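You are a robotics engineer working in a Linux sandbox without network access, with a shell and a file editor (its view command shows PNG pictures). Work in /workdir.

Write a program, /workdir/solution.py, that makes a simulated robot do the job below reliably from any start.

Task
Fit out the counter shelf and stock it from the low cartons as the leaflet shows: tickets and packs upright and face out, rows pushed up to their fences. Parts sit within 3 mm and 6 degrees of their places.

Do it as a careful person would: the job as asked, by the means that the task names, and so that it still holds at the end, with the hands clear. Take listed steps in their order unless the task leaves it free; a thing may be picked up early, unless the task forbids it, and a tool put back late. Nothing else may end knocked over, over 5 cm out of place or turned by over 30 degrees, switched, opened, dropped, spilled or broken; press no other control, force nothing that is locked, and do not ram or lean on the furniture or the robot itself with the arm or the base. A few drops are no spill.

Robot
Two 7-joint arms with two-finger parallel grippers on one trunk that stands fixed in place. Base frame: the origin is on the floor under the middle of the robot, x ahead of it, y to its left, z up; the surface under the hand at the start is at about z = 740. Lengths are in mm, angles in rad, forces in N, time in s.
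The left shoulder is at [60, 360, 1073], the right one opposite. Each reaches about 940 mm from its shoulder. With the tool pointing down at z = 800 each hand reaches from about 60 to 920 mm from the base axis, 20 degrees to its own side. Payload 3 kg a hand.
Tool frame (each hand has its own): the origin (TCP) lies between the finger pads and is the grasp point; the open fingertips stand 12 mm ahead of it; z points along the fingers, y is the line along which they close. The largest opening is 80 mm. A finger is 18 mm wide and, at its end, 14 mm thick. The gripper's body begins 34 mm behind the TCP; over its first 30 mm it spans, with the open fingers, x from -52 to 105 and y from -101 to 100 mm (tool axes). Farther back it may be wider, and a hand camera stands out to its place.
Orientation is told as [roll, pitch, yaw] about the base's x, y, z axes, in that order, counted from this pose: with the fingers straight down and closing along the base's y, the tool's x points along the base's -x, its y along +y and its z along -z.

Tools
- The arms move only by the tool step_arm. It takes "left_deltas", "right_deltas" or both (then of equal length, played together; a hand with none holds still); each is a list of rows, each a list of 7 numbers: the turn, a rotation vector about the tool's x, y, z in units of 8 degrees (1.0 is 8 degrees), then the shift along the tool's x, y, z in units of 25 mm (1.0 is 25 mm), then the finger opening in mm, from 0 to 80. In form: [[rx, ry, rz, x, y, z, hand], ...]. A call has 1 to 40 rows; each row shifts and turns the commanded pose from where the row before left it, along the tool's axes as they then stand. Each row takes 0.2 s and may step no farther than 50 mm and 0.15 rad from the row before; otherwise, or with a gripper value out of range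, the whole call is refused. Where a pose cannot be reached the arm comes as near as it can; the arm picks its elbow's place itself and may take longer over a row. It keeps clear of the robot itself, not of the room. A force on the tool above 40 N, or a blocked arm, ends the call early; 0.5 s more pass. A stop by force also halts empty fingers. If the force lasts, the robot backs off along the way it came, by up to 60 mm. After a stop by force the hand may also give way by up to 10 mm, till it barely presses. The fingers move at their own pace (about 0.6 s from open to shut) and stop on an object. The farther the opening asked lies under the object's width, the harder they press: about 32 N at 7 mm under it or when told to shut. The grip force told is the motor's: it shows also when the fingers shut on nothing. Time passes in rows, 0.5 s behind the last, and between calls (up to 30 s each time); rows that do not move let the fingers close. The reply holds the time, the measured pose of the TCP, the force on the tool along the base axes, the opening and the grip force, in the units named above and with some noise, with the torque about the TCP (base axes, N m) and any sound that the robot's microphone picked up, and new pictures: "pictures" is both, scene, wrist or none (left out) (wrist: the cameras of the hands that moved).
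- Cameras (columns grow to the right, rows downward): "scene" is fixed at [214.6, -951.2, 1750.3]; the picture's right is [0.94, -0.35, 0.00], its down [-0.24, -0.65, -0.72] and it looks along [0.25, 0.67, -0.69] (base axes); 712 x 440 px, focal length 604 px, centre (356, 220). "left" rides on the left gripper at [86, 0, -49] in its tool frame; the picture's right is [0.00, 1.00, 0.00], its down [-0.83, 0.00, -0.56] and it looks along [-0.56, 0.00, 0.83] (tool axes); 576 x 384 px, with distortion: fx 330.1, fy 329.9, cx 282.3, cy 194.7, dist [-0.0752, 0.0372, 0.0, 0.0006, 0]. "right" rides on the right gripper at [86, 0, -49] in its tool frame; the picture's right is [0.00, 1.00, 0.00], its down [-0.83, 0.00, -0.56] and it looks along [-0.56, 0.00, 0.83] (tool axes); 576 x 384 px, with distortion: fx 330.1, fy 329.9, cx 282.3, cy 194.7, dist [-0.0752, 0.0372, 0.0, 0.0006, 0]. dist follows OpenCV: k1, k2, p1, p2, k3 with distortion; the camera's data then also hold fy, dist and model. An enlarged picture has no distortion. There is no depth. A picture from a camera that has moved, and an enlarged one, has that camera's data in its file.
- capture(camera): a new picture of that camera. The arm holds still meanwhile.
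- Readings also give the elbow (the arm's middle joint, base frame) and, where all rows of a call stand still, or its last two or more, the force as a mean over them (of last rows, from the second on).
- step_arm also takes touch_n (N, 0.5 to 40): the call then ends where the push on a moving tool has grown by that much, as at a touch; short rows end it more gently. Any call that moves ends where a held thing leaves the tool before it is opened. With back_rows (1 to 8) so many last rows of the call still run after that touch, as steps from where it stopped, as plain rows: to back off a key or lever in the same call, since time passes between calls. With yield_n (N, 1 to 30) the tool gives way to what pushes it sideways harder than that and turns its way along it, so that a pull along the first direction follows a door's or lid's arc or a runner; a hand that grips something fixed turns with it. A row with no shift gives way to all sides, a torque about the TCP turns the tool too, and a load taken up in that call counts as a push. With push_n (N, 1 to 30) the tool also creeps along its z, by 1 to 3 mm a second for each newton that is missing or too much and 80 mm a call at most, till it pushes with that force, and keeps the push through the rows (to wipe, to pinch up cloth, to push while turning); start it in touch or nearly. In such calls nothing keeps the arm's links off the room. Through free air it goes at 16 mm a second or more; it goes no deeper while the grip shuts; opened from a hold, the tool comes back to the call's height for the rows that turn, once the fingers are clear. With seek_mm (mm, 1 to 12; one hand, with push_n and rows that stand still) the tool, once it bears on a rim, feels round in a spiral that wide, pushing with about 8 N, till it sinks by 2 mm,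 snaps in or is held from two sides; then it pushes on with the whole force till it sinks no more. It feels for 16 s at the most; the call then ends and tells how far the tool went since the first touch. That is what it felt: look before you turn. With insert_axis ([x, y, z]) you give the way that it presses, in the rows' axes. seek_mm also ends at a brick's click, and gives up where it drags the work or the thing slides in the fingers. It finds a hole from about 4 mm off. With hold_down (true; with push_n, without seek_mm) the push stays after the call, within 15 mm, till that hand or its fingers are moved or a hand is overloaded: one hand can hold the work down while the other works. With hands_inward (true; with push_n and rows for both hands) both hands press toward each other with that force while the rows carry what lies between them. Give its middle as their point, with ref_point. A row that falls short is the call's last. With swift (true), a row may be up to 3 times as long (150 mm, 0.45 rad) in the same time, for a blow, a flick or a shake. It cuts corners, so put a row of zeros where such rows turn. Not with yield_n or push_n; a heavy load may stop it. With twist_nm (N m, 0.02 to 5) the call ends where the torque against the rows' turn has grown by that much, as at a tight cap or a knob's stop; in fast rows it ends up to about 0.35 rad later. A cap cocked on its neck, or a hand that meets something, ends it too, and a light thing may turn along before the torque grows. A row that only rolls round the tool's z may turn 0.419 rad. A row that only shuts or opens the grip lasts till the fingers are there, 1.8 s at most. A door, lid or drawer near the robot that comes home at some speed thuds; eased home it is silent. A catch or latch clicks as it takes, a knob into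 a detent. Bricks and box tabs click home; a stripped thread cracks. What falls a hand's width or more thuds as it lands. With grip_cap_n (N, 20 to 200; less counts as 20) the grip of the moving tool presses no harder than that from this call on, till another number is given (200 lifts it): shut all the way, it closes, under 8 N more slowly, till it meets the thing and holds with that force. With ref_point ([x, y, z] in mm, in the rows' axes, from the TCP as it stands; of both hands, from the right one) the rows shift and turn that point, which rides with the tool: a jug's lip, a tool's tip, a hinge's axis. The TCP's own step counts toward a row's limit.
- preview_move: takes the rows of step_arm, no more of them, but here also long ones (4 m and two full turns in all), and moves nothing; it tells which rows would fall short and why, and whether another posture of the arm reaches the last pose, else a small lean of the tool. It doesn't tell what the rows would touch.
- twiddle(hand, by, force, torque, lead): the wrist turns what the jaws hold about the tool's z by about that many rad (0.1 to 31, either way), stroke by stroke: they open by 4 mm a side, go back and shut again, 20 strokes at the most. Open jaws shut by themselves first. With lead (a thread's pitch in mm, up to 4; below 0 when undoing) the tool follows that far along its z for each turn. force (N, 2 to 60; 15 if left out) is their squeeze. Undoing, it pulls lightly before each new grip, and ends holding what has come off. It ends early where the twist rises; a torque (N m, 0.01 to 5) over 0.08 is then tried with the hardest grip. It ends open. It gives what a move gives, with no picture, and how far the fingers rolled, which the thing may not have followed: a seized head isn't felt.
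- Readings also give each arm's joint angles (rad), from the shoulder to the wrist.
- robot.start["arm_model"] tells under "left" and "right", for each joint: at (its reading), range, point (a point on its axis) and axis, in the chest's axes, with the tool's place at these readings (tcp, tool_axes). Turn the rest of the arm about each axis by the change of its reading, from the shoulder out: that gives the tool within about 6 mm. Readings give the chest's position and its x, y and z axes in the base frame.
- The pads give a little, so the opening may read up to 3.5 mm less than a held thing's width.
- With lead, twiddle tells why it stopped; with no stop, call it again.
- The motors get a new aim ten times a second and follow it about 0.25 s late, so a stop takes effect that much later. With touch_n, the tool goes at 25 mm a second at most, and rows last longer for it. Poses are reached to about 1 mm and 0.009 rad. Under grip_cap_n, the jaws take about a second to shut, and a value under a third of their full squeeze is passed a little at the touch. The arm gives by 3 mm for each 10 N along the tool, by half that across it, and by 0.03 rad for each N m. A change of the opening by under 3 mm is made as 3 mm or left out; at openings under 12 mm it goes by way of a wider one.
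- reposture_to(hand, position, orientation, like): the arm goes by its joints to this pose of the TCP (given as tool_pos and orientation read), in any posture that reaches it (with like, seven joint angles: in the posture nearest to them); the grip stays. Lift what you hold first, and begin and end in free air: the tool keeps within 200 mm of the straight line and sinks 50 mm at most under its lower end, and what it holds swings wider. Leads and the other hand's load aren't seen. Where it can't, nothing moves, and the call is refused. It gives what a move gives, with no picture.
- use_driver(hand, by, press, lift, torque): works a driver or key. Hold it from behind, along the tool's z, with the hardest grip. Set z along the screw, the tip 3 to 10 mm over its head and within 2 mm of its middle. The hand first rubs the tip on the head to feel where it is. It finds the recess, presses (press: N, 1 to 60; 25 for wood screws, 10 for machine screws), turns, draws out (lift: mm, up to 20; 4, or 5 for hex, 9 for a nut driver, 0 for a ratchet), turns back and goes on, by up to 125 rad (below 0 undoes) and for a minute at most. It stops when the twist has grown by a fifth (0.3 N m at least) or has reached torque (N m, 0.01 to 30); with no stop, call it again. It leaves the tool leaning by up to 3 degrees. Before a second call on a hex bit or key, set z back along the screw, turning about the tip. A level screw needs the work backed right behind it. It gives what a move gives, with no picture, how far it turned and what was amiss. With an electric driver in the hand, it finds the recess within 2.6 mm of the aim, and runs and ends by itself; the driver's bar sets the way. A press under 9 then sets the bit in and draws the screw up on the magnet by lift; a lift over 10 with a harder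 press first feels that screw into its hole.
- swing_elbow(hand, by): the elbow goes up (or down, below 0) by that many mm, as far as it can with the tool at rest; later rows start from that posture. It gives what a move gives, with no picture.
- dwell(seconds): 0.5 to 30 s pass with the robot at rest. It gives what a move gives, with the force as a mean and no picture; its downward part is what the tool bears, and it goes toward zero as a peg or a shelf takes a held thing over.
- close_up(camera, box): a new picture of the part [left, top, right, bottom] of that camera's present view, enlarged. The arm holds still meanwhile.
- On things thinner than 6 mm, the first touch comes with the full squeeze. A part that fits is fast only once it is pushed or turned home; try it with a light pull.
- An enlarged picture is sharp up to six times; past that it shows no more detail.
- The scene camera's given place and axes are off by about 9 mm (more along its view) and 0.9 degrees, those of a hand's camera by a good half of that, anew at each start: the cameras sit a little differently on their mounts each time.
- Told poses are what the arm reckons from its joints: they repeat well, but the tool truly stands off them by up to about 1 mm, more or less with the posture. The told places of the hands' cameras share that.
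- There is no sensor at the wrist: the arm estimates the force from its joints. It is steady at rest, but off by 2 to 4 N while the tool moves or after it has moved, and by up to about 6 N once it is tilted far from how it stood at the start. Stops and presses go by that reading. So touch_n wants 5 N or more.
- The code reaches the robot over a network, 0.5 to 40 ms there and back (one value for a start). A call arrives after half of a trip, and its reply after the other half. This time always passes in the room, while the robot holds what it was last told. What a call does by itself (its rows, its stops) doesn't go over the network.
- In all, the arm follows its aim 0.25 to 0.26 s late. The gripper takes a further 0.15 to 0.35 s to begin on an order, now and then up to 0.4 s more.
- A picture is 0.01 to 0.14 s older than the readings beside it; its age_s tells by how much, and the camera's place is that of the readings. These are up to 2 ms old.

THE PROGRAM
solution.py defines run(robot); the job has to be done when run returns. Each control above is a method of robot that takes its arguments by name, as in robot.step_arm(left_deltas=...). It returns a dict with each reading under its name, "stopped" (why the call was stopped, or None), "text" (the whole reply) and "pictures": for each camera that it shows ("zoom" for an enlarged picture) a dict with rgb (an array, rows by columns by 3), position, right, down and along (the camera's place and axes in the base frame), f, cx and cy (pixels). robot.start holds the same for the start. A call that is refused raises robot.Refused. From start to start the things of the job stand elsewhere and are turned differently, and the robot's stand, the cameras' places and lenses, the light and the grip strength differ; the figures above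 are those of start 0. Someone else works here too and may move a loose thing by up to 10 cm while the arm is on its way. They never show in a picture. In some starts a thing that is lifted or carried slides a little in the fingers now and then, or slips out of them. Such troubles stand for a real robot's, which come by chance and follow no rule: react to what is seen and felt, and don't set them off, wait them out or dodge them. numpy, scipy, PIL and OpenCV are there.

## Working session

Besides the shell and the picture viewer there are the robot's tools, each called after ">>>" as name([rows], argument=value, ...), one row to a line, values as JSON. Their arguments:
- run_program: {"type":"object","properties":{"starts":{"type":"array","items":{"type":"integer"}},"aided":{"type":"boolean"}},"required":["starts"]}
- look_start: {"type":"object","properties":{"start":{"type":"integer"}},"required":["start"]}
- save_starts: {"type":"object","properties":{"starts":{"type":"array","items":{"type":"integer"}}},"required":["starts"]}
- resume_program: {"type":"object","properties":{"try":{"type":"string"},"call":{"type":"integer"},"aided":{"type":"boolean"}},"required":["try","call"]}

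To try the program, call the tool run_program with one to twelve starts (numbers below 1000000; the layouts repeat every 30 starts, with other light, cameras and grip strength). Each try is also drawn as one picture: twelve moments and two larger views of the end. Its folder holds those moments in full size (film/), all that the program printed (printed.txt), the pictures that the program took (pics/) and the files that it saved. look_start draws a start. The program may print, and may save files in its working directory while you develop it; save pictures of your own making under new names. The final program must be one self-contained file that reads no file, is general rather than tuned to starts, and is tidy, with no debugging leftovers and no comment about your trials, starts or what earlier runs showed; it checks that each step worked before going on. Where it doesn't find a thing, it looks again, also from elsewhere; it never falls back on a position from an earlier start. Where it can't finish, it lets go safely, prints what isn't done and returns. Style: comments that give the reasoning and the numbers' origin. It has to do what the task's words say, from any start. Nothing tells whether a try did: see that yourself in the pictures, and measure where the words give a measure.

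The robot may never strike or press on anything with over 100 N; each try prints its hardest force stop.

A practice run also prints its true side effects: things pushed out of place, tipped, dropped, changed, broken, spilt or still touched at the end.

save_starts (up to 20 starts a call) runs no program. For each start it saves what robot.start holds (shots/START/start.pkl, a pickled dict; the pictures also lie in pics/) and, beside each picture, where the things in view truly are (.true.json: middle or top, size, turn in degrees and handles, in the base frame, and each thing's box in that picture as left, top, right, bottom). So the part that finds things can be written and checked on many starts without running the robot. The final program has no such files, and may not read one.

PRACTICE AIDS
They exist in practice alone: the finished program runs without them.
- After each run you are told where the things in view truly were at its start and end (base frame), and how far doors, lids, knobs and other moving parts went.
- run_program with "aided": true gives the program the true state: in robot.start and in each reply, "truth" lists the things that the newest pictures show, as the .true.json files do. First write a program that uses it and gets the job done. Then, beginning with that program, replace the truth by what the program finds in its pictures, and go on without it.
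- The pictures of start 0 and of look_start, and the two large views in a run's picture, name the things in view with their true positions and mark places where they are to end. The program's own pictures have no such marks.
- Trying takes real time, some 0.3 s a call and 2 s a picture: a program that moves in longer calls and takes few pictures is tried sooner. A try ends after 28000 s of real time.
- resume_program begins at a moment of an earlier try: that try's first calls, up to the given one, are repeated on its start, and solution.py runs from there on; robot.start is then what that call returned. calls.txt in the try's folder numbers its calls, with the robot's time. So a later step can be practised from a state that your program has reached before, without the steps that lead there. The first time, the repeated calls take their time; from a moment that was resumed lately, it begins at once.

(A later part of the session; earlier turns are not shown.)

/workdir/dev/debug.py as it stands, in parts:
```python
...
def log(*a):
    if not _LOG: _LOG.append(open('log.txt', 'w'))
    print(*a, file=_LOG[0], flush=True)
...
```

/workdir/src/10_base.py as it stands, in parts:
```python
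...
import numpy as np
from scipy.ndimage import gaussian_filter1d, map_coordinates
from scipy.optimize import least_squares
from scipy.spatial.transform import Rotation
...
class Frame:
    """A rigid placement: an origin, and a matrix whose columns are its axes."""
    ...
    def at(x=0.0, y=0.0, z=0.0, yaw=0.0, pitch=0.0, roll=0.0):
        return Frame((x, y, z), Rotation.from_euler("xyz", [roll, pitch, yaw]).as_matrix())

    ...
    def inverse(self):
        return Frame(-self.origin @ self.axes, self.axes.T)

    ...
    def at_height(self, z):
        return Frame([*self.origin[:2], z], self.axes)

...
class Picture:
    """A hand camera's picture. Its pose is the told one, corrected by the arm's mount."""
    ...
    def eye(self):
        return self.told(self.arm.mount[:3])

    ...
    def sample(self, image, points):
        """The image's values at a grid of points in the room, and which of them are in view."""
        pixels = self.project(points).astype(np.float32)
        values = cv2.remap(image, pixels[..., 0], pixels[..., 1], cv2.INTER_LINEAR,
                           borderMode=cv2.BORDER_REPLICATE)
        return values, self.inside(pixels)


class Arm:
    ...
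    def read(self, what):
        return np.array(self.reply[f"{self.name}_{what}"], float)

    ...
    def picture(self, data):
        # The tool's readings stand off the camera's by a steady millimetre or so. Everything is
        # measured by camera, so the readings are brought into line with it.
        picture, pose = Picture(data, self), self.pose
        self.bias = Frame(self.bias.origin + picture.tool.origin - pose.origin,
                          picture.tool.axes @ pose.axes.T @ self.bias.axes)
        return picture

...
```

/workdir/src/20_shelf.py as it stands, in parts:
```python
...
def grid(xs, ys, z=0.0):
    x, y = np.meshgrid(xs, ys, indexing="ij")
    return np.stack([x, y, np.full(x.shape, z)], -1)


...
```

```bash
cd /workdir && cat > dev/load.py <<'E'
import pickle,glob,sys,types
import numpy as np,cv2
np.set_printoptions(precision=2,suppress=True,linewidth=200)
for f in sorted(glob.glob('/workdir/src/*.py')): exec(compile(open(f).read(),f,'exec'))
def load(d,n):
    k=pickle.load(open(f'{d}/p{int(n):03d}.pkl','rb')); data=dict(k['pic']); data['rgb']=cv2.imdecode(data['rgb'],1)
    a=types.SimpleNamespace(name=k['arm'],side=1 if k['arm']=='left' else -1,mount=k['mount'],bleed=k['bleed'],shelf=k['shelf'] and Frame(*k['shelf']),width=k['read'][k['arm']+'_grip_width'],white=k.get('white',np.ones(3)))
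    p=Picture(data,a); p.k=k; return p
def index(d): return pickle.load(open(d+'/index.pk','rb'))
def sheet(ims,cols,name='view/a.jpg'):
    h=max(i.shape[0] for i in ims); w=max(i.shape[1] for i in ims)
    ims=[np.pad(np.clip(i if i.ndim==3 else np.dstack([i]*3),0,255).astype(np.uint8),((0,h-i.shape[0]+2),(0,w-i.shape[1]+2),(0,0))) for i in ims]
    while len(ims)%cols: ims.append(0*ims[0])
    cv2.imwrite(name,np.vstack([np.hstack(ims[i:i+cols]) for i in range(0,len(ims),cols)])[...,::-1],[1,92])
E
python3 - <<'E'
exec(open('dev/load.py').read())
for s in (11,16):
    d=f'runs/014_start{s}'
    for n,tag,t in index(d):
        k=load(d,n).k; a=k['arm']; print(s,n,tag,a[0],k['read'][a+'_tool_pos'],k['read'][a+'_orientation'],k['read'][a+'_joint angles'],k['read'][a+'_elbow'])
m=pickle.load(open('shots/0/start.pkl','rb'))['arm_model']; print(m['left'])
E
```

```text
11 13 rack l [535.2, 152.4, 1021.1] [-0.007, 0.597, -0.005] [-0.126, 0.351, 0.52, 1.758, 0.063, 1.628, 0.401] [239.0, 341.2, 1345.0]
11 15 plate l [513.8, 195.3, 867.2] [0.003, 0.602, -1.623] [-0.084, 0.368, 0.609, 2.227, -0.846, 1.117, -0.515] [239.9, 328.0, 1343.0]
11 17 plate l [487.6, 245.3, 854.8] [-0.003, 0.597, -1.625] [-0.154, 0.278, 0.579, 2.389, -0.874, 0.997, -0.527] [218.0, 339.0, 1357.9]
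11 19 plate l [477.9, 93.3, 855.1] [0.005, 0.591, -1.618] [0.098, 0.487, 0.644, 2.105, -0.789, 1.22, -0.374] [259.9, 289.9, 1321.1]
11 21 plate l [453.1, 223.0, 864.0] [0.004, 0.604, -1.621] [-0.129, 0.206, 0.637, 2.456, -0.806, 1.005, -0.494] [195.3, 328.1, 1369.2]
11 24 carton l [655.4, 467.9, 1062.7] [0.002, 0.601, -1.571] [-0.372, 0.194, 0.372, 1.909, -0.742, 1.168, -1.232] [198.0, 381.0, 1367.9]
11 26 pack l [605.1, 439.9, 895.7] [0.003, 0.601, -1.316] [-0.342, 0.384, 0.37, 2.068, -0.834, 1.079, -0.754] [249.0, 396.1, 1337.0]
11 28 pack l [661.2, 452.9, 875.5] [-0.005, 0.595, -1.384] [-0.316, 0.548, 0.335, 1.869, -0.887, 1.089, -0.829] [288.0, 406.1, 1302.1]
11 30 pack l [722.8, 461.5, 874.1] [0.009, 0.591, -1.318] [-0.262, 0.724, 0.307, 1.573, -0.853, 1.197, -0.873] [325.0, 405.1, 1257.9]
11 32 pack l [785.6, 478.1, 895.6] [0.003, 0.599, -1.361] [-0.211, 0.89, 0.283, 1.229, -0.845, 1.307, -1.035] [353.9, 400.2, 1211.0]
11 34 pack l [835.9, 491.3, 879.5] [0.002, 0.6, -1.312] [-0.075, 1.353, 0.204, 0.424, -0.78, 1.553, -1.239] [386.1, 368.0, 1063.0]
11 47 rack r [548.6, 139.0, 999.1] [-0.002, 0.499, 0.244] [0.609, 1.134, 0.401, 0.468, -0.089, 1.995, 0.6] [302.9, -151.0, 1137.9]
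11 49 plate r [511.3, 84.1, 868.6] [0.003, 0.595, 1.522] [0.653, 0.829, 0.319, 1.365, -0.545, 1.532, -0.408] [271.0, -165.9, 1229.1]
11 51 plate r [445.0, 62.8, 863.1] [-0.002, 0.596, 1.522] [0.634, 0.663, 0.36, 1.677, -0.518, 1.412, -0.305] [249.1, -186.1, 1273.9]
11 53 plate r [475.3, 34.0, 855.9] [-0.002, 0.597, 1.515] [0.588, 0.661, 0.332, 1.696, -0.541, 1.379, -0.349] [258.1, -195.9, 1273.9]
11 55 plate r [452.8, 184.3, 863.2] [-0.002, 0.597, 1.515] [0.859, 1.052, 0.323, 0.967, -0.513, 1.723, -0.342] [245.1, -106.1, 1160.8]
11 58 carton r [657.7, -166.2, 1062.2] [0.0, 0.599, 1.569] [0.323, 0.424, 0.188, 1.531, -0.592, 1.531, -0.935] [249.0, -281.1, 1328.0]
11 60 pack r [534.3, -141.0, 874.0] [0.0, 0.599, 1.543] [0.37, 0.417, 0.222, 2.042, -0.625, 1.161, -0.56] [241.0, -270.2, 1328.9]
11 62 pack r [595.4, -149.0, 896.2] [0.0, 0.599, 1.534] [0.347, 0.496, 0.192, 1.85, -0.625, 1.237, -0.66] [263.0, -270.0, 1313.0]
11 64 pack r [661.6, -149.5, 876.8] [-0.003, 0.592, 1.532] [0.342, 0.681, 0.161, 1.592, -0.639, 1.272, -0.731] [303.2, -260.0, 1267.0]
16 13 rack l [386.1, 50.2, 1021.5] [-0.007, 0.602, -0.007] [-0.03, 0.072, 0.654, 2.114, 0.302, 1.477, 0.522] [149.2, 312.0, 1384.0]
16 15 plate l [344.9, 100.6, 867.5] [-0.007, 0.599, -1.506] [0.131, 0.23, 0.738, 2.417, -0.527, 1.145, -0.241] [182.8, 288.2, 1367.1]
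16 17 plate l [310.9, 145.1, 854.6] [0.003, 0.599, -1.5] [0.101, 0.105, 0.75, 2.608, -0.492, 1.023, -0.255] [146.9, 294.9, 1380.9]
16 19 plate l [322.4, 0.3, 854.0] [0.002, 0.6, -1.499] [0.298, 0.489, 0.763, 2.154, -0.578, 1.293, -0.051] [234.9, 246.1, 1324.1]
16 21 plate l [281.1, 123.1, 863.0] [-0.007, 0.597, -1.506] [0.099, 0.08, 0.848, 2.606, -0.403, 1.056, -0.237] [132.8, 289.9, 1384.1]
16 24 carton l [506.7, 366.8, 1061.5] [0.0, 0.6, -1.566] [-0.215, -0.239, 0.394, 2.384, -0.552, 1.155, -1.129] [65.7, 329.2, 1397.8]
16 26 pack l [343.7, 404.2, 908.4] [0.005, 0.595, -1.798] [0.679, -0.592, -0.675, 3.033, -1.262, 1.014, -0.766] [-2.8, 476.9, 1371.1]
16 28 pack l [395.4, 392.1, 875.5] [-0.002, 0.6, -1.866] [0.784, -0.23, -0.752, 2.876, -1.306, 0.768, -0.693] [89.9, 409.0, 1394.1]
16 30 pack l [453.3, 374.1, 873.4] [-0.003, 0.601, -1.822] [0.84, -0.014, -0.735, 2.7, -1.103, 0.688, -0.756] [138.9, 355.2, 1389.9]
16 32 pack l [508.8, 357.3, 895.7] [-0.002, 0.595, -1.845] [0.841, 0.066, -0.702, 2.55, -0.946, 0.696, -0.909] [156.0, 332.9, 1384.1]
16 34 pack l [574.0, 342.7, 875.4] [-0.002, 0.593, -1.805] [0.831, 0.325, -0.677, 2.34, -0.7, 0.635, -1.033] [207.0, 276.0, 1352.1]
16 47 rack r [386.8, 49.7, 1021.8] [0.004, 0.604, 0.004] [0.127, 0.293, 0.679, 1.888, 0.251, 1.45, 0.738] [205.0, -289.1, 1356.9]
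16 49 plate r [353.0, -13.4, 868.4] [0.005, 0.595, 1.648] [0.248, 0.44, 0.771, 2.171, -0.648, 1.283, -0.202] [227.9, -257.9, 1333.9]
16 51 plate r [291.5, -37.0, 864.1] [-0.009, 0.597, 1.632] [0.204, 0.328, 0.869, 2.356, -0.581, 1.203, -0.131] [195.9, -266.9, 1355.0]
16 53 plate r [325.6, -60.4, 855.3] [0.005, 0.599, 1.644] [0.161, 0.339, 0.819, 2.361, -0.634, 1.175, -0.19] [206.1, -275.0, 1352.1]
16 55 plate r [285.6, 83.4, 863.4] [0.005, 0.599, 1.644] [0.476, 0.625, 0.784, 1.941, -0.623, 1.422, -0.04] [239.9, -201.9, 1295.0]
16 58 carton r [507.5, -266.4, 1060.8] [0.0, 0.593, 1.569] [-0.15, -0.147, 0.543, 2.264, -0.492, 1.281, -0.981] [89.9, -321.1, 1395.9]
16 60 pack r [305.5, -238.2, 874.7] [-0.002, 0.597, 1.583] [0.0, -0.241, 0.738, 2.878, -0.386, 0.873, -0.579] [44.1, -304.0, 1394.0]
16 62 pack r [362.3, -234.1, 896.3] [-0.001, 0.597, 1.592] [-0.077, -0.162, 0.7, 2.733, -0.485, 0.939, -0.621] [75.0, -307.9, 1395.2]
16 64 pack r [427.3, -239.4, 876.2] [0.007, 0.599, 1.592] [-0.155, 0.089, 0.653, 2.552, -0.714, 0.974, -0.536] [160.0, -324.9, 1382.0]
{'at': [0.06266, -0.122, 0.05917, 2.31378, 0.0089, 0.95016, 0.11694], 'range': [[-2.86234, 2.86234], [-1.72788, 1.72788], [-2.86234, 2.86234], [0.10472, 3.03687], [-2.86234, 2.86234], [-0.57596, 3.12414], [-3.64774, 2.07694]], 'point': [[60.0, 360.0, 0.0], [60.0, 360.0, 0.0], [21.6, 362.4, 313.7], [102.9, 352.4, 323.7], [460.7, 310.0, 167.3], [460.7, 310.0, 167.3], [548.0, 299.8, 60.2]], 'axis': [[0.0, 0.0, -1.0], [0.0626, 0.998, 0.0], [0.1214, -0.0076, -0.9926], [0.121, 0.9926, 0.0072], [-0.8077, 0.0942, 0.582], [0.1159, 0.9933, 0.0], [0.0005, -0.0001, 1.0]], 'slides': [False, False, False, False, False, False, False], 'tcp': [548.0, 299.8, -39.8], 'tool_axes': [[-1.0, -0.0007, 0.0005], [-0.0007, 1.0, 0.0001], [-0.0005,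 0.0001, -1.0]]}
```

```bash
cd /workdir && python3 - <<'E'
exec(open('dev/load.py').read())
ims=[]
for s in (0,1,2,3,5,11,16,20):
    d=f'runs/014_start{s}'; I=index(d)
    for n in [n for n,tag,t in I if tag=='rack'][:1]+[n for n,tag,t in I if tag=='carton']:
        p=load(d,n); ims.append(cv2.resize(p.rgb,(330,220),interpolation=cv2.INTER_AREA))
sheet(ims,6)
E
```

```text
(no output)
```

View /workdir/view/a.jpg

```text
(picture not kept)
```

```bash
cd /workdir && python3 - <<'E'
exec(open('dev/load.py').read())
from collections import defaultdict
A=defaultdict(list)
for s in (0,1,2,3,5,11,16,20):
    d=f'runs/014_start{s}'
    for n,tag,t in index(d):
        if tag not in('pack','plate') or t.get('guess'): continue
        p=load(d,n); f=Frame.at(*t['centre'][:2],t['foot_top_z'][1],np.radians(t['yaw']+90))
        w=30 if tag=='pack' else 12
        im,ok=p.sample(p.rgb,f(grid(-np.arange(-w,w+.1,.25),-np.arange(-85,85.1,.25))))
        A[t['name']].append(im)
ims=[]
for k,v in A.items():
    m=np.mean(v,0); print(k,len(v))
    for im in (m,v[3]):
        im=im.copy(); h=im.shape[0]//2
        for x in range(-80,81,10): cv2.line(im,(340-4*x,0),(340-4*x,10 if x else 25),(0,255,0),1)
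        for y in range(-20,21,10): cv2.line(im,(0,h-4*y),(10,h-4*y),(0,255,0),1)
        ims.append(im)
cv2.imwrite('view/a.jpg',np.vstack([np.hstack(ims[i:i+2]) for i in range(0,len(ims),2)])[...,::-1],[1,93])
E
```

```text
lane divider 16
long front fence 16
short front fence 8
yellow price ticket 8
lavender wipes pack 17
pocket wipes pack 16
travel wipes pack 15
blue price ticket 8
purple price ticket 8[ WARN:0@2.416] global loadsave.cpp:1063 imwrite_ Unsupported depth image for selected encoder is fallbacked to CV_8U.
```

View /workdir/view/a.jpg

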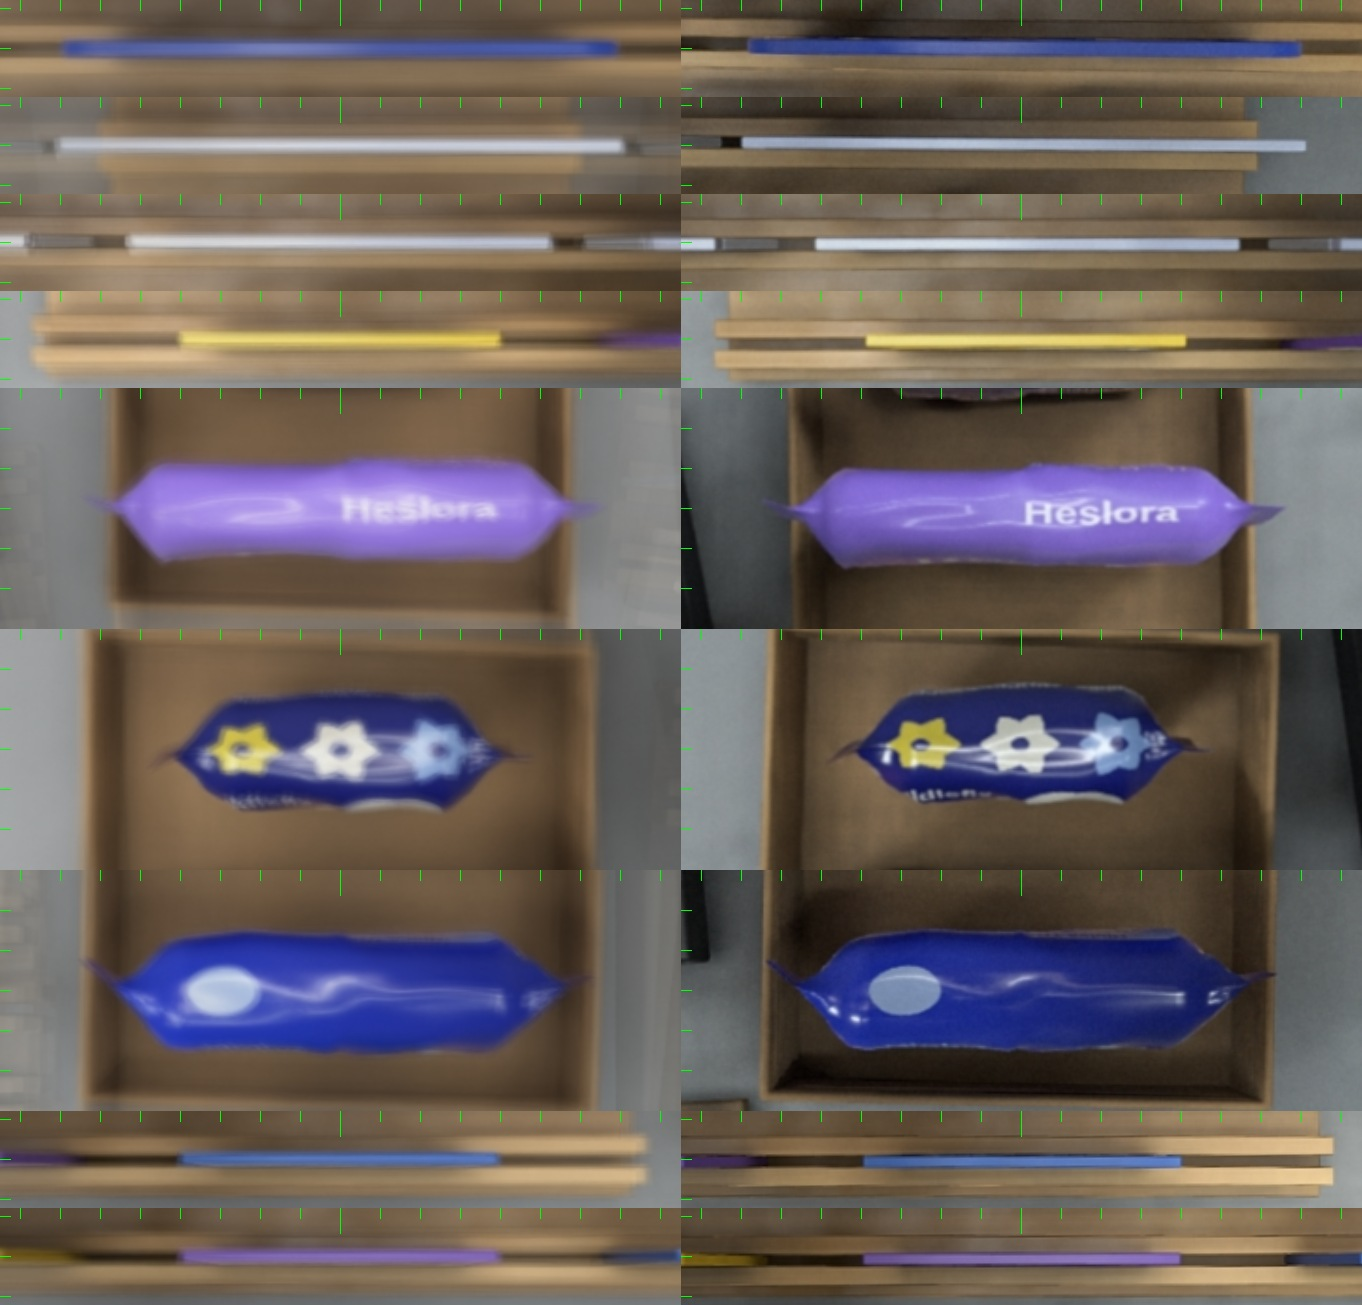

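```bash
cd /workdir && python3 - <<'E'
exec(open('dev/load.py').read())
from collections import defaultdict
A=defaultdict(list)
patch={'lavender':[('body',(-8,8,5,40)),('text',(-2.5,2.5,-38,-2))],'pocket':[('body',(8.5,11,-20,20)),('y',(-5,5,28,30)),('w',(-4,4,4,6)),('b',(-4,4,-21,-19))],'travel':[('body',(4,11,-35,15)),('dot',(-3,3,25,33))]}
def feat(c): l=np.log(c+8); return np.array([l[0]-l[1],l[2]-l[1],l.mean()])
for s in (0,1,2,3,5,11,16,20):
    d=f'runs/014_start{s}'; W={}
    for arm,ns in(('left',(5,7,9,11)),('right',(39,41,43,45))):
        c=[]
        for n in ns:
            p=load(d,n); assert p.arm.name==arm
            v,ok=p.sample(p.rgb,p.arm.shelf(grid(np.arange(10,100,5),np.arange(-190,190,5)))); c.append(np.median(v[ok],0))
        print(s,arm,*[feat(x) for x in c]); c=np.mean(c,0); W[arm]=c/c.mean()
    for n,tag,t in index(d):
        if tag not in('pack','plate') or t.get('guess'): continue
        p=load(d,n); f=Frame.at(*t['centre'][:2],t['foot_top_z'][1],np.radians(t['yaw']+90)); k=t['name'].split()[0]
        for nm,(a,b,c,e) in patch.get(k,[('top',(-.5,.6,-35,35))]):
            v=np.median(p.sample(p.rgb,f(grid(np.arange(a,b,.5),np.arange(c,e,.5))))[0].reshape(-1,3),0)
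            A[k,nm].append([*feat(v),*feat(v/W[p.arm.name]),*(v/W[p.arm.name])])
for k,v in A.items(): v=np.array(v); print(k,'raw sd',v[:,:3].std(0),'wb',v[:,3:6].mean(0),'sd',v[:,3:6].std(0),np.median(v[:,6:],0).round())
E
```

```text
0 left [-0.05  0.11  4.6 ] [-0.06  0.11  4.52] [-0.05  0.11  4.52] [-0.05  0.1   4.57]
0 right [-0.04  0.08  4.59] [-0.04  0.09  4.62] [-0.04  0.09  4.58] [-0.04  0.09  4.68]
1 left [-0.05  0.07  4.41] [-0.06  0.09  4.16] [-0.06  0.09  4.22] [-0.06  0.1   4.21]
1 right [-0.05  0.07  4.39] [-0.05  0.07  4.37] [-0.05  0.07  4.37] [-0.05  0.07  4.48]
2 left [-0.02  0.08  4.44] [-0.03  0.09  4.42] [-0.03  0.09  4.23] [-0.02  0.08  4.37]
2 right [-0.04  0.08  4.3 ] [-0.05  0.08  4.19] [-0.05  0.08  4.11] [-0.05  0.08  4.33]
3 left [-0.04  0.06  4.44] [-0.05  0.07  4.31] [-0.05  0.07  4.35] [-0.05  0.07  4.39]
3 right [-0.03  0.05  4.42] [-0.03  0.04  4.4 ] [-0.02  0.05  4.32] [-0.02  0.05  4.43]
5 left [0.04 0.03 4.59] [0.03 0.04 4.46] [0.03 0.04 4.39] [0.02 0.04 4.41]
5 right [0.01 0.07 4.52] [0.01 0.07 4.56] [0.   0.06 4.43] [0.01 0.06 4.59]
11 left [-0.    0.05  4.59] [-0.01  0.07  4.51] [-0.01  0.07  4.42] [-0.01  0.07  4.45]
11 right [0.   0.07 4.56] [0.   0.07 4.53] [0.   0.07 4.66] [0.01 0.05 4.79]
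16 left [0.02 0.02 4.41] [0.01 0.04 4.38] [0.01 0.04 4.36] [0.01 0.05 4.41]
16 right [-0.06  0.08  4.3 ] [-0.06  0.08  4.25] [-0.06  0.07  4.18] [-0.05  0.06  4.35]
20 left [-0.02  0.06  4.34] [-0.03  0.07  4.28] [-0.03  0.07  4.24] [-0.03  0.07  4.34]
20 right [-0.01  0.06  4.25] [-0.02  0.06  4.33] [-0.01  0.06  4.37] [-0.01  0.05  4.46]
('lane', 'top') raw sd [0.04 0.07 0.18] wb [-0.09  0.38  4.83] sd [0.04 0.07 0.18] [ 95. 107. 158.]
('long', 'top') raw sd [0.05 0.05 0.16] wb [ 0.01 -0.03  5.37] sd [0.03 0.05 0.16] [218. 219. 214.]
('short', 'top') raw sd [0.05 0.04 0.17] wb [ 0.01 -0.03  5.36] sd [0.03 0.03 0.17] [219. 217. 211.]
('yellow', 'top') raw sd [0.04 0.08 0.09] wb [ 0.12 -0.68  5.21] sd [0.05 0.08 0.09] [247. 213. 108.]
('lavender', 'body') raw sd [0.03 0.06 0.09] wb [0.2  0.45 5.18] sd [0.02 0.06 0.09] [171. 141. 217.]
('lavender', 'text') raw sd [0.03 0.05 0.07] wb [0.09 0.15 5.38] sd [0.01 0.05 0.07] [209. 195. 226.]
('pocket', 'body') raw sd [0.03 0.05 0.11] wb [-0.05  0.72  4.18] sd [0.01 0.05 0.11] [ 40.  43. 101.]
('pocket', 'y') raw sd [0.02 0.09 0.14] wb [ 0.09 -0.7   5.11] sd [0.02 0.1  0.14] [218. 197.  91.]
('pocket', 'w') raw sd [0.02 0.03 0.09] wb [ 0.03 -0.1   5.44] sd [0.02 0.02 0.09] [235. 231. 210.]
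('pocket', 'b') raw sd [0.05 0.07 0.13] wb [-0.06  0.05  5.36] sd [0.04 0.07 0.13] [189. 207. 221.]
('travel', 'body') raw sd [0.03 0.02 0.13] wb [-0.19  0.94  4.31] sd [0.01 0.02 0.13] [ 38.  48. 140.]
('travel', 'dot') raw sd [0.04 0.06 0.18] wb [-0.06  0.07  5.31] sd [0.03 0.06 0.18] [184. 198. 221.]
('blue', 'top') raw sd [0.04 0.03 0.19] wb [-0.25  0.36  4.84] sd [0.03 0.03 0.19] [ 87. 115. 171.]
('purple', 'top') raw sd [0.02 0.05 0.13] wb [0.22 0.44 4.95] sd [0.03 0.05 0.13] [132. 105. 163.]
```

```bash
cd /workdir && cat > src/30_things.py <<'E'
# ---------------------------------------------------------------- the loose things
# A thing's frame: the origin is the middle of its top and y runs along it. Its face is toward
# -x, so that it faces out when it is turned like the shelf.

RACK_Z, CARTON_Z = 746.0, 744.0           # the floors that the things stand on at first
PATTERN_MM = 0.5


def bar(half_length, half_width, y=0.0, point=0.0):
    """The outline of a bar along y, with ends that are pointed by so much."""
    half = np.array([[-half_width, half_length], [0, half_length + point], [half_width, half_length]])
    return np.vstack([half, -half]) + [0, y]


def oval(half_length, half_width, y):
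    turn = np.linspace(0, 2 * np.pi, 24, endpoint=False)
    return np.transpose([half_width * np.cos(turn), y + half_length * np.sin(turn)])


class Kind:
    """A kind of thing: its size, and the patches (colour, outline) that it shows from above."""

    def __init__(self, name, length, thickness, height, *patches):
        self.name, self.length, self.thickness, self.height = name, length, thickness, height
        self.is_pack = thickness > 10
        self.colours = [colour for colour, _ in patches]
        self.blur = 1.6 if self.is_pack else 1.0
        half = np.ceil(np.array([thickness, length]) / 2 + 6)
        self.grid = grid(*(np.arange(-h, h + 0.1, PATTERN_MM) for h in half))
        self.kernels = [self.kernel(outline + half) / len(patches) for _, outline in patches]

    def kernel(self, outline):
        """Weights that answer 1 to a patch of this outline and 0 to an even ground. The ends count
        as much as the long sides, since they alone tell where a thin plate is along its slot."""
        fine = np.zeros(np.multiply(self.grid.shape[:2], 5), np.float32)
        cv2.fillPoly(fine, [np.int32(np.round(outline[:, ::-1] * 5 / PATTERN_MM + 2))], 1.0)
        mask = cv2.resize(fine, None, fx=0.2, fy=0.2, interpolation=cv2.INTER_AREA)
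        bends = [gaussian_filter(mask, self.blur / PATTERN_MM, order) for order in ((2, 0), (0, 2))]
        return sum(bend / np.sum(bend * mask) for bend in bends) / 2


# The colours and outlines are as a hand camera sees them from 155 mm straight above. Rounded
# things look a little smaller from there than they are.
WHITE = (225, 225, 230)
DIVIDER = Kind("divider", 149, 4, 56, ((88, 100, 165), bar(69.3, 2)))
LONG_FENCE = Kind("long fence", 142, 3, 43, (WHITE, bar(71, 1.5)))
SHORT_FENCE = Kind("short fence", 106, 3, 43, (WHITE, bar(53, 1.5)))
BLUE_TICKET = Kind("blue ticket", 80, 3, 51, ((84, 113, 180), bar(40, 1.5)))
YELLOW_TICKET = Kind("yellow ticket", 80, 3, 51, ((235, 212, 105), bar(40, 1.5)))
PURPLE_TICKET = Kind("purple ticket", 80, 3, 51, ((128, 103, 172), bar(40, 1.5)))
TRAVEL = Kind("travel pack", 130, 36, 64, ((37, 47, 147), bar(40, 14.5, point=18)),
              ((175, 192, 225), oval(9, 6, 29.2)))
POCKET = Kind("pocket pack", 100, 34, 66, ((39, 42, 106), bar(27, 14, point=15)),
              ((212, 195, 95), oval(7.5, 6.5, 24.3)), ((228, 228, 220), oval(8, 7, 0)),
              ((165, 190, 230), oval(7.5, 6.5, -23.8)))
LAVENDER = Kind("lavender pack", 136, 30, 86, ((150, 120, 215), bar(45, 12, point=13)),
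                ((220, 210, 240), bar(19.3, 2.8, -19.8)))


def likeness(rgb, colour):
    """From 0 to 1. Hue counts for more than brightness, which changes with the light."""
    off = np.log(rgb + 8) - np.log(np.float32(colour) + 8)
    brighter = off.mean(-1)
    hue = np.sum((off - brighter[..., None]) ** 2, -1)
    return 1 / (1 + hue / 0.3 ** 2 + (np.minimum(brighter, 0) / 0.9) ** 2
                + (np.maximum(brighter, 0) / 1.6) ** 2) ** 2


def sightings(picture, kind, guess, reach, turn, count=1):
    """The best matches (score, frame) of a kind's top in a picture taken from above, within
    reach (along x and y) and turn of the guess, and at its height."""
    maps = [likeness(picture.rgb, colour) for colour in kind.colours]
    mm = kind.blur
    half = int(kind.length / 2 / mm) + 8
    xs, ys = (mm * np.arange(-int(r / mm) - half, int(r / mm) + half + 1) for r in reach)
    plans = picture.sample(np.dstack(maps), guess(grid(xs, ys)))[0].reshape(len(xs), len(ys), -1)
    yaws = np.linspace(-turn, turn, 2 * int(turn * kind.length / (4 * mm)) + 3)
    if kind.is_pack:
        yaws = np.concatenate([yaws, yaws + np.pi])
    square = grid(*[mm * np.arange(-half, half + 1)] * 2)
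    scores = []
    for yaw in yaws:
        where = np.float32((Frame.at(yaw=-yaw)(square) - kind.grid[0, 0]) / PATTERN_MM)
        turned = np.dstack([cv2.remap(kernel, where[..., 1], where[..., 0], cv2.INTER_LINEAR)
                            for kernel in kind.kernels])
        scores.append(cv2.matchTemplate(plans, turned, cv2.TM_CCORR))
    best, which = np.max(scores, 0), np.argmax(scores, 0)

    def placed(x):
        return guess @ Frame.at(x[0], x[1], 0, x[2] / 50)

    def score(x):
        points = placed(x)(kind.grid)
        values = picture.sample(np.dstack(maps), points)[0].reshape(*points.shape[:2], -1)
        return np.sum(values * np.dstack(kind.kernels))

    found = []
    for _ in range(count):
        i, j = np.unravel_index(best.argmax(), best.shape)
        start = np.array([xs[i + half], ys[j + half], 50 * yaws[which[i, j]]])
        fit = minimize(lambda x: -score(x), start, method="Nelder-Mead", options=dict(
            initial_simplex=start + np.vstack([np.zeros(3), 0.7 * np.eye(3)]), xatol=0.03, fatol=1))
        found.append((-fit.fun, placed(fit.x)))
        di, dj = int((kind.thickness / 2 + 14) / mm), int(0.6 * kind.length / mm)
        best[max(i - di, 0):i + di, max(j - dj, 0):j + dj] = -1
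    return sorted(found, key=lambda sighting: -sighting[0])


E
sed -i 's/^from scipy.ndimage import gaussian_filter1d, map_coordinates/from scipy.ndimage import gaussian_filter, gaussian_filter1d, map_coordinates/; s/^from scipy.optimize import least_squares/from scipy.optimize import least_squares, minimize/' src/10_base.py
cat > dev/ev1.py <<'E'
exec(open('dev/load.py').read())
from collections import defaultdict
import time
KIND={'lane':DIVIDER,'long':LONG_FENCE,'short':SHORT_FENCE,'blue':BLUE_TICKET,'yellow':YELLOW_TICKET,'purple':PURPLE_TICKET,'travel':TRAVEL,'pocket':POCKET,'lavender':LAVENDER}
def tf(t): return Frame.at(*t['centre'][:2],t['foot_top_z'][1],np.radians(t['yaw']+90))
if __name__=='__main__':
  A=defaultdict(list)
  for s in (0,1,2,3,5,11,16,20):
    d=f'runs/014_start{s}'
    for n,tag,t in index(d):
        if tag not in('pack','plate') or t.get('guess'): continue
        p=load(d,n); k=KIND[t['name'].split()[0]]; f=tf(t); t0=time.time()
        sc,g=sightings(p,k,f,(14,20),0.15)[0]; e=f.inverse()@g; dt=time.time()-t0
        rev=0
        if k.is_pack:
            k.is_pack=False; rev=sightings(p,k,f@Frame.at(yaw=np.pi),(14,20),0.15)[0][0]; k.is_pack=True
        A[k.name].append([sc,rev,sc-rev,*e.origin[:2],np.degrees(e.yaw),dt])
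  for k,v in A.items(): v=np.array(v); print(f'{k:14}','min',v.min(0),'max',v.max(0),'mean',v.mean(0)[3:6])
E
python3 dev/ev1.py
```

```text
divider        min [ 0.46  0.    0.46 -1.38 -1.27 -0.53  0.06] max [0.59 0.   0.59 1.57 1.53 0.61 0.08] mean [ 0.04  0.04 -0.05]
long fence     min [ 0.49  0.    0.49 -2.14 -1.38 -0.46  0.06] max [0.8  0.   0.8  0.97 1.16 0.59 0.07] mean [-0.11 -0.05 -0.03]
short fence    min [ 0.65  0.    0.65 -1.59 -1.54 -0.35  0.04] max [0.85 0.   0.85 1.03 1.02 0.32 0.06] mean [-0.11  0.07 -0.03]
yellow ticket  min [ 0.38  0.    0.38 -1.19 -1.24 -0.68  0.04] max [0.65 0.   0.65 1.03 1.   0.59 0.05] mean [-0.16  0.01 -0.09]
lavender pack  min [ 0.52  0.27  0.09 -1.36 -1.56 -0.72  0.11] max [0.62 0.45 0.29 1.94 1.96 0.31 0.14] mean [-0.05  0.05 -0.16]
pocket pack    min [ 0.5   0.26  0.23 -1.45 -1.22 -0.89  0.12] max [0.59 0.3  0.3  1.06 1.97 0.67 0.18] mean [-0.39  0.09  0.02]
travel pack    min [ 0.45  0.21  0.2  -2.25 -0.86 -0.11  0.12] max [0.7  0.37 0.39 1.21 2.06 2.09 0.18] mean [-0.28  0.49  0.41]
blue ticket    min [ 0.69  0.    0.69 -0.55 -0.91 -0.59  0.03] max [0.82 0.   0.82 1.3  1.24 0.64 0.05] mean [ 0.23  0.26 -0.06]
purple ticket  min [ 0.69  0.    0.69 -0.65 -1.06 -0.52  0.03] max [0.85 0.   0.85 0.83 1.37 0.57 0.04] mean [ 0.1   0.1  -0.03]
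```

```bash
cd /workdir && cat > dev/ev2.py <<'E'
__name__='x'; exec(open('dev/ev1.py').read())
for s in (0,1,2,3,5,11,16,20):
    d=f'runs/014_start{s}'
    for n,tag,t in index(d):
        p=load(d,n); T=p.k['truth']; out=[]; t0=time.time()
        if tag=='rack':
            for nm,c in (('lane',4),('long',2),('short',1),('blue',1),('yellow',1),('purple',1)):
                k=KIND[nm]; r=sightings(p,k,(p.arm.shelf@Frame([-160,0,0])).at_height(RACK_Z+k.height),(120,230),0.15,c+2)
                out.append(nm+':'+' '.join(f"{sc:.2f}"+(lambda e:f'({e:.0f})' if e<15 else '')(min(np.linalg.norm(tf(x).origin-g.origin) for x in T if x['name'].startswith(nm))) for sc,g in r[:c+1]))
        elif tag=='carton':
            for nm in ('travel','pocket','lavender'):
                k=KIND[nm]; r=sightings(p,k,(p.arm.shelf@Frame([40,p.arm.side*390,0])).at_height(CARTON_Z+k.height),(290,130),0.45,4)
                out.append(nm+':'+' '.join(f"{sc:.2f}[{g.origin[0]-p.arm.shelf.origin[0]:.0f},{np.degrees(g.yaw):.0f}]"+(lambda e:f'({e:.0f})' if e<15 else '')(min(np.linalg.norm(tf(x).origin-g.origin) for x in T if x['name'].startswith(nm))) for sc,g in r[:3]))
        if out: print(s,p.arm.name[0],' | '.join(out),f'{time.time()-t0:.0f}s')
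E
python3 dev/ev2.py | sort -k3,3.4 -s
```

```text
0 l lane:0.52(2) 0.46(1) 0.43(9) 0.42(1) 0.31 | long:0.61(1) 0.45 0.38(5) | short:0.68(1) 0.53 | blue:0.63(2) 0.41 | yellow:0.33(1) 0.13 | purple:0.56(1) 0.26 1s
0 r lane:0.52(2) 0.45(1) 0.45(1) 0.42(2) 0.24 | long:0.61(1) 0.48 0.42(5) | short:0.68(1) 0.51 | blue:0.46 0.45 | yellow:0.23(2) 0.10 | purple:0.56(2) 0.27 1s
1 l lane:0.51(1) 0.46(1) 0.33(2) 0.31(2) 0.30 | long:0.52(1) 0.44(0) 0.38 | short:0.54(0) 0.47 | blue:0.60(2) 0.40 | yellow:0.50(1) 0.22 | purple:0.56(1) 0.21 1s
1 r lane:0.46(2) 0.45(1) 0.44(1) 0.43(1) 0.27 | long:0.49(1) 0.47(1) 0.38 | short:0.56(1) 0.45 | blue:0.64(1) 0.41 | yellow:0.29(2) 0.12 | purple:0.56(1) 0.22 1s
2 l lane:0.54(7) 0.50(1) 0.49(2) 0.45(6) 0.31 | long:0.56(1) 0.51(1) 0.49 | short:0.68(1) 0.49 | blue:0.57(1) 0.45 | yellow:0.47(1) 0.21 | purple:0.62(1) 0.22 1s
2 r lane:0.52(6) 0.51(5) 0.49(2) 0.49(3) 0.28 | long:0.50(1) 0.47(2) 0.42 | short:0.62(2) 0.44 | blue:0.58(1) 0.45 | yellow:0.53(3) 0.53(3) | purple:0.58(1) 0.24 1s
3 l lane:0.54(1) 0.50(2) 0.49(1) 0.42(3) 0.31 | long:0.57(2) 0.45(1) 0.44 | short:0.63(1) 0.47 | blue:0.53(1) 0.43 | yellow:0.34(2) 0.09 | purple:0.59(1) 0.24 1s
3 r lane:0.52(6) 0.48(1) 0.47(1) 0.37(2) 0.31 | long:0.67(1) 0.53(1) 0.47 | short:0.67(1) 0.52 | blue:0.55(1) 0.42 | yellow:0.40(1) 0.24 | purple:0.58(0) 0.21 1s
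5 l lane:0.52(5) 0.51(2) 0.50(5) 0.35(2) 0.25 | long:0.63(2) 0.60(2) 0.45 | short:0.64(2) 0.52 | blue:0.39 0.38 | yellow:0.17(1) 0.13 | purple:0.47(1) 0.31 1s
5 r lane:0.54(7) 0.50(1) 0.47(6) 0.37(1) 0.30 | long:0.65(1) 0.59(2) 0.45 | short:0.67(1) 0.52 | blue:0.49(3) 0.41 | yellow:0.15(1) 0.09 | purple:0.46(2) 0.29 1s
11 l lane:0.52(1) 0.51(0) 0.47(2) 0.34(0) 0.30 | long:0.48 0.45(2) 0.41(0) | short:0.70(1) 0.46 | blue:0.50(2) 0.44 | yellow:0.17(3) 0.13 | purple:0.48(1) 0.31 1s
11 r lane:0.53(5) 0.53(1) 0.52(2) 0.39(3) 0.32 | long:0.47(1) 0.45 0.38(1) | short:0.66(0) 0.47 | blue:0.60(1) 0.44 | yellow:0.22(7) 0.10 | purple:0.55(1) 0.27 1s
16 l lane:0.55(2) 0.51(2) 0.48(1) 0.45(1) 0.30 | long:0.69(1) 0.50(1) 0.47 | short:0.67(1) 0.57 | blue:0.53(3) 0.41 | yellow:0.48(1) 0.17 | purple:0.58(1) 0.25 1s
16 r lane:0.52(2) 0.50(1) 0.50(2) 0.42(6) 0.26 | long:0.62(1) 0.46(2) 0.41 | short:0.63(1) 0.49 | blue:0.57(3) 0.44 | yellow:0.34(2) 0.12 | purple:0.59(1) 0.20 1s
20 l lane:0.50(2) 0.49(1) 0.48(1) 0.39(2) 0.30 | long:0.61(2) 0.47 0.47(1) | short:0.71(1) 0.52 | blue:0.53(1) 0.44 | yellow:0.62(1) 0.27 | purple:0.61(1) 0.25 1s
20 r lane:0.57(2) 0.50(1) 0.49(1) 0.44(2) 0.29 | long:0.68(1) 0.55(1) 0.46 | short:0.69(1) 0.55 | blue:0.44(2) 0.42 | yellow:0.42(1) 0.13 | purple:0.57(1) 0.24 1s
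0 l travel:0.46[33,-8](2) 0.30[-25,164] 0.20[162,171] | pocket:0.49[-28,-11](0) 0.43[156,-7](2) 0.22[37,-9] | lavender:0.33[92,-12](5) 0.25[-88,-10](2) 0.21[-31,163] 2s
0 r travel:0.69[56,-3] 0.38[-129,1](4) 0.34[-4,3] | pocket:0.65[-6,179] 0.24[-129,7] 0.18[56,174] | lavender:0.32[117,2] 0.32[-67,-6] 0.20[-120,-179] 2s
1 l travel:0.60[-21,-8](3) 0.25[-79,164] 0.18[112,18] | pocket:0.54[-83,-11](2) 0.48[101,-8](1) 0.18[-14,-174] | lavender:0.51[40,169](1) 0.36[-144,-9](3) 0.18[-14,176] 2s
1 r travel:0.64[-52,-3](2) 0.55[131,-10] 0.21[71,-2] | pocket:0.56[70,176] 0.23[127,159] 0.22[-52,177] | lavender:0.49[9,-9] 0.33[193,-3] 0.15[-49,175] 2s
2 l travel:0.50[29,10](1) 0.27[-31,-179] 0.21[153,-172] | pocket:0.55[-32,7](2) 0.47[152,12](3) 0.19[24,7] | lavender:0.42[90,-173](2) 0.41[-93,8](2) 0.21[24,-179] 2s
2 r travel:0.59[-94,4](2) 0.57[90,-1] 0.22[31,6] | pocket:0.58[29,-177] 0.21[102,-27] 0.20[-94,-175] | lavender:0.45[-33,-2] 0.35[152,4] 0.15[33,-6] 2s
3 l travel:0.61[35,-17](0) 0.28[-20,155] 0.18[169,49] | pocket:0.53[-24,-20](2) 0.43[153,-16](2) 0.18[43,-12] | lavender:0.41[-83,-18](3) 0.41[94,160](2) 0.22[35,166] 2s
3 r travel:0.70[71,3] 0.51[-113,7](1) 0.32[12,9] | pocket:0.65[10,-174] 0.21[74,-172] 0.20[-116,13] | lavender:0.47[-52,1] 0.41[133,8] 0.19[-105,-175] 2s
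5 l travel:0.41[-30,7](2) 0.31[-81,24] 0.24[95,-176] | pocket:0.50[-93,3](1) 0.47[94,7](2) 0.25[-33,8] | lavender:0.47[32,-176](2) 0.27[-22,-171] 0.26[-152,-173](3) 2s
5 r travel:0.67[25,-3] 0.47[-160,2](4) 0.32[-27,158] | pocket:0.60[-37,179] 0.19[25,176] 0.19[-161,12] | lavender:0.50[86,1] 0.47[-99,-6] 0.23[-143,-169] 2s
11 l travel:0.40[95,13](3) 0.29[53,156] 0.28[233,166] | pocket:0.53[36,12](0) 0.46[219,16](1) 0.22[89,3] | lavender:0.42[-24,13](1) 0.30[156,11](6) 0.25[204,-167] 2s
11 r travel:0.64[102,-6] 0.60[-82,-0](2) 0.30[42,1] | pocket:0.64[41,178] 0.21[-82,3] 0.20[103,174] | lavender:0.51[-21,-6] 0.34[164,0] 0.19[-77,177] 2s
16 l travel:0.52[-4,-13](3) 0.29[-60,157] 0.24[119,164] | pocket:0.54[-64,-17](2) 0.50[116,-13](2) 0.22[3,-13] | lavender:0.52[55,163](2) 0.37[-124,-15](3) 0.25[1,170] 2s
16 r travel:0.61[25,-1] 0.47[-159,4](5) 0.28[-30,164] | pocket:0.55[-37,-178] 0.21[25,178] 0.19[-158,-173] | lavender:0.42[-99,-3] 0.41[87,2] 0.17[-37,173] 2s
20 l travel:0.60[1,1](1) 0.29[-59,172] 0.19[128,179] | pocket:0.58[-62,-2](1) 0.47[125,2](2) 0.17[1,-179] | lavender:0.52[63,178](2) 0.43[-124,-0](1) 0.18[7,-175] 2s
20 r travel:0.65[65,0] 0.54[-120,5](3) 0.29[6,8] | pocket:0.61[4,-177] 0.22[65,178] 0.20[-118,-171] | lavender:0.48[-58,-1] 0.42[127,5] 0.15[68,-175] 2s
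```

```bash
cd /workdir && cat > /tmp/a.py <<'E'
__name__='x'; exec(open('dev/ev1.py').read())
A=defaultdict(list)
for s in (0,1,2,3,5,11,16,20):
    d=f'runs/014_start{s}'
    for n,tag,t in index(d):
        if tag not in('pack','plate'): continue
        p=load(d,n); k=KIND[t['name'].split()[0]]; f=tf(t)
        if k not in (LONG_FENCE,YELLOW_TICKET,LAVENDER): continue
        sc,g=sightings(p,k,f,(14,20),0.15)[0]
        if k.is_pack:
            k.is_pack=False; sc-=sightings(p,k,g@Frame.at(yaw=np.pi),(14,20),0.15)[0][0]; k.is_pack=True
        A[k.name].append((sc,s,p.sample(p.rgb,g(grid(-np.arange(-16,16.1,.3),-np.arange(-85,85.1,.3))))[0]))
ims=[]
for k,v in A.items():
    v.sort(key=lambda x:x[0]); print(k,[(round(x[0],2),x[1]) for x in v[:6]]); ims+=[x[2] for x in v[:6]]
sheet(ims,3)
E
python3 /tmp/a.py
```

```text
long fence [(np.float64(0.49), 1), (np.float64(0.52), 2), (np.float64(0.52), 16), (np.float64(0.53), 1), (np.float64(0.56), 0), (np.float64(0.56), 3)]
yellow ticket [(np.float64(0.38), 11), (np.float64(0.47), 5), (np.float64(0.49), 16), (np.float64(0.56), 3), (np.float64(0.61), 0), (np.float64(0.63), 1)]
lavender pack [(np.float64(0.0), 5), (np.float64(0.09), 11), (np.float64(0.11), 5), (np.float64(0.18), 0), (np.float64(0.18), 5), (np.float64(0.18), 11)]
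```

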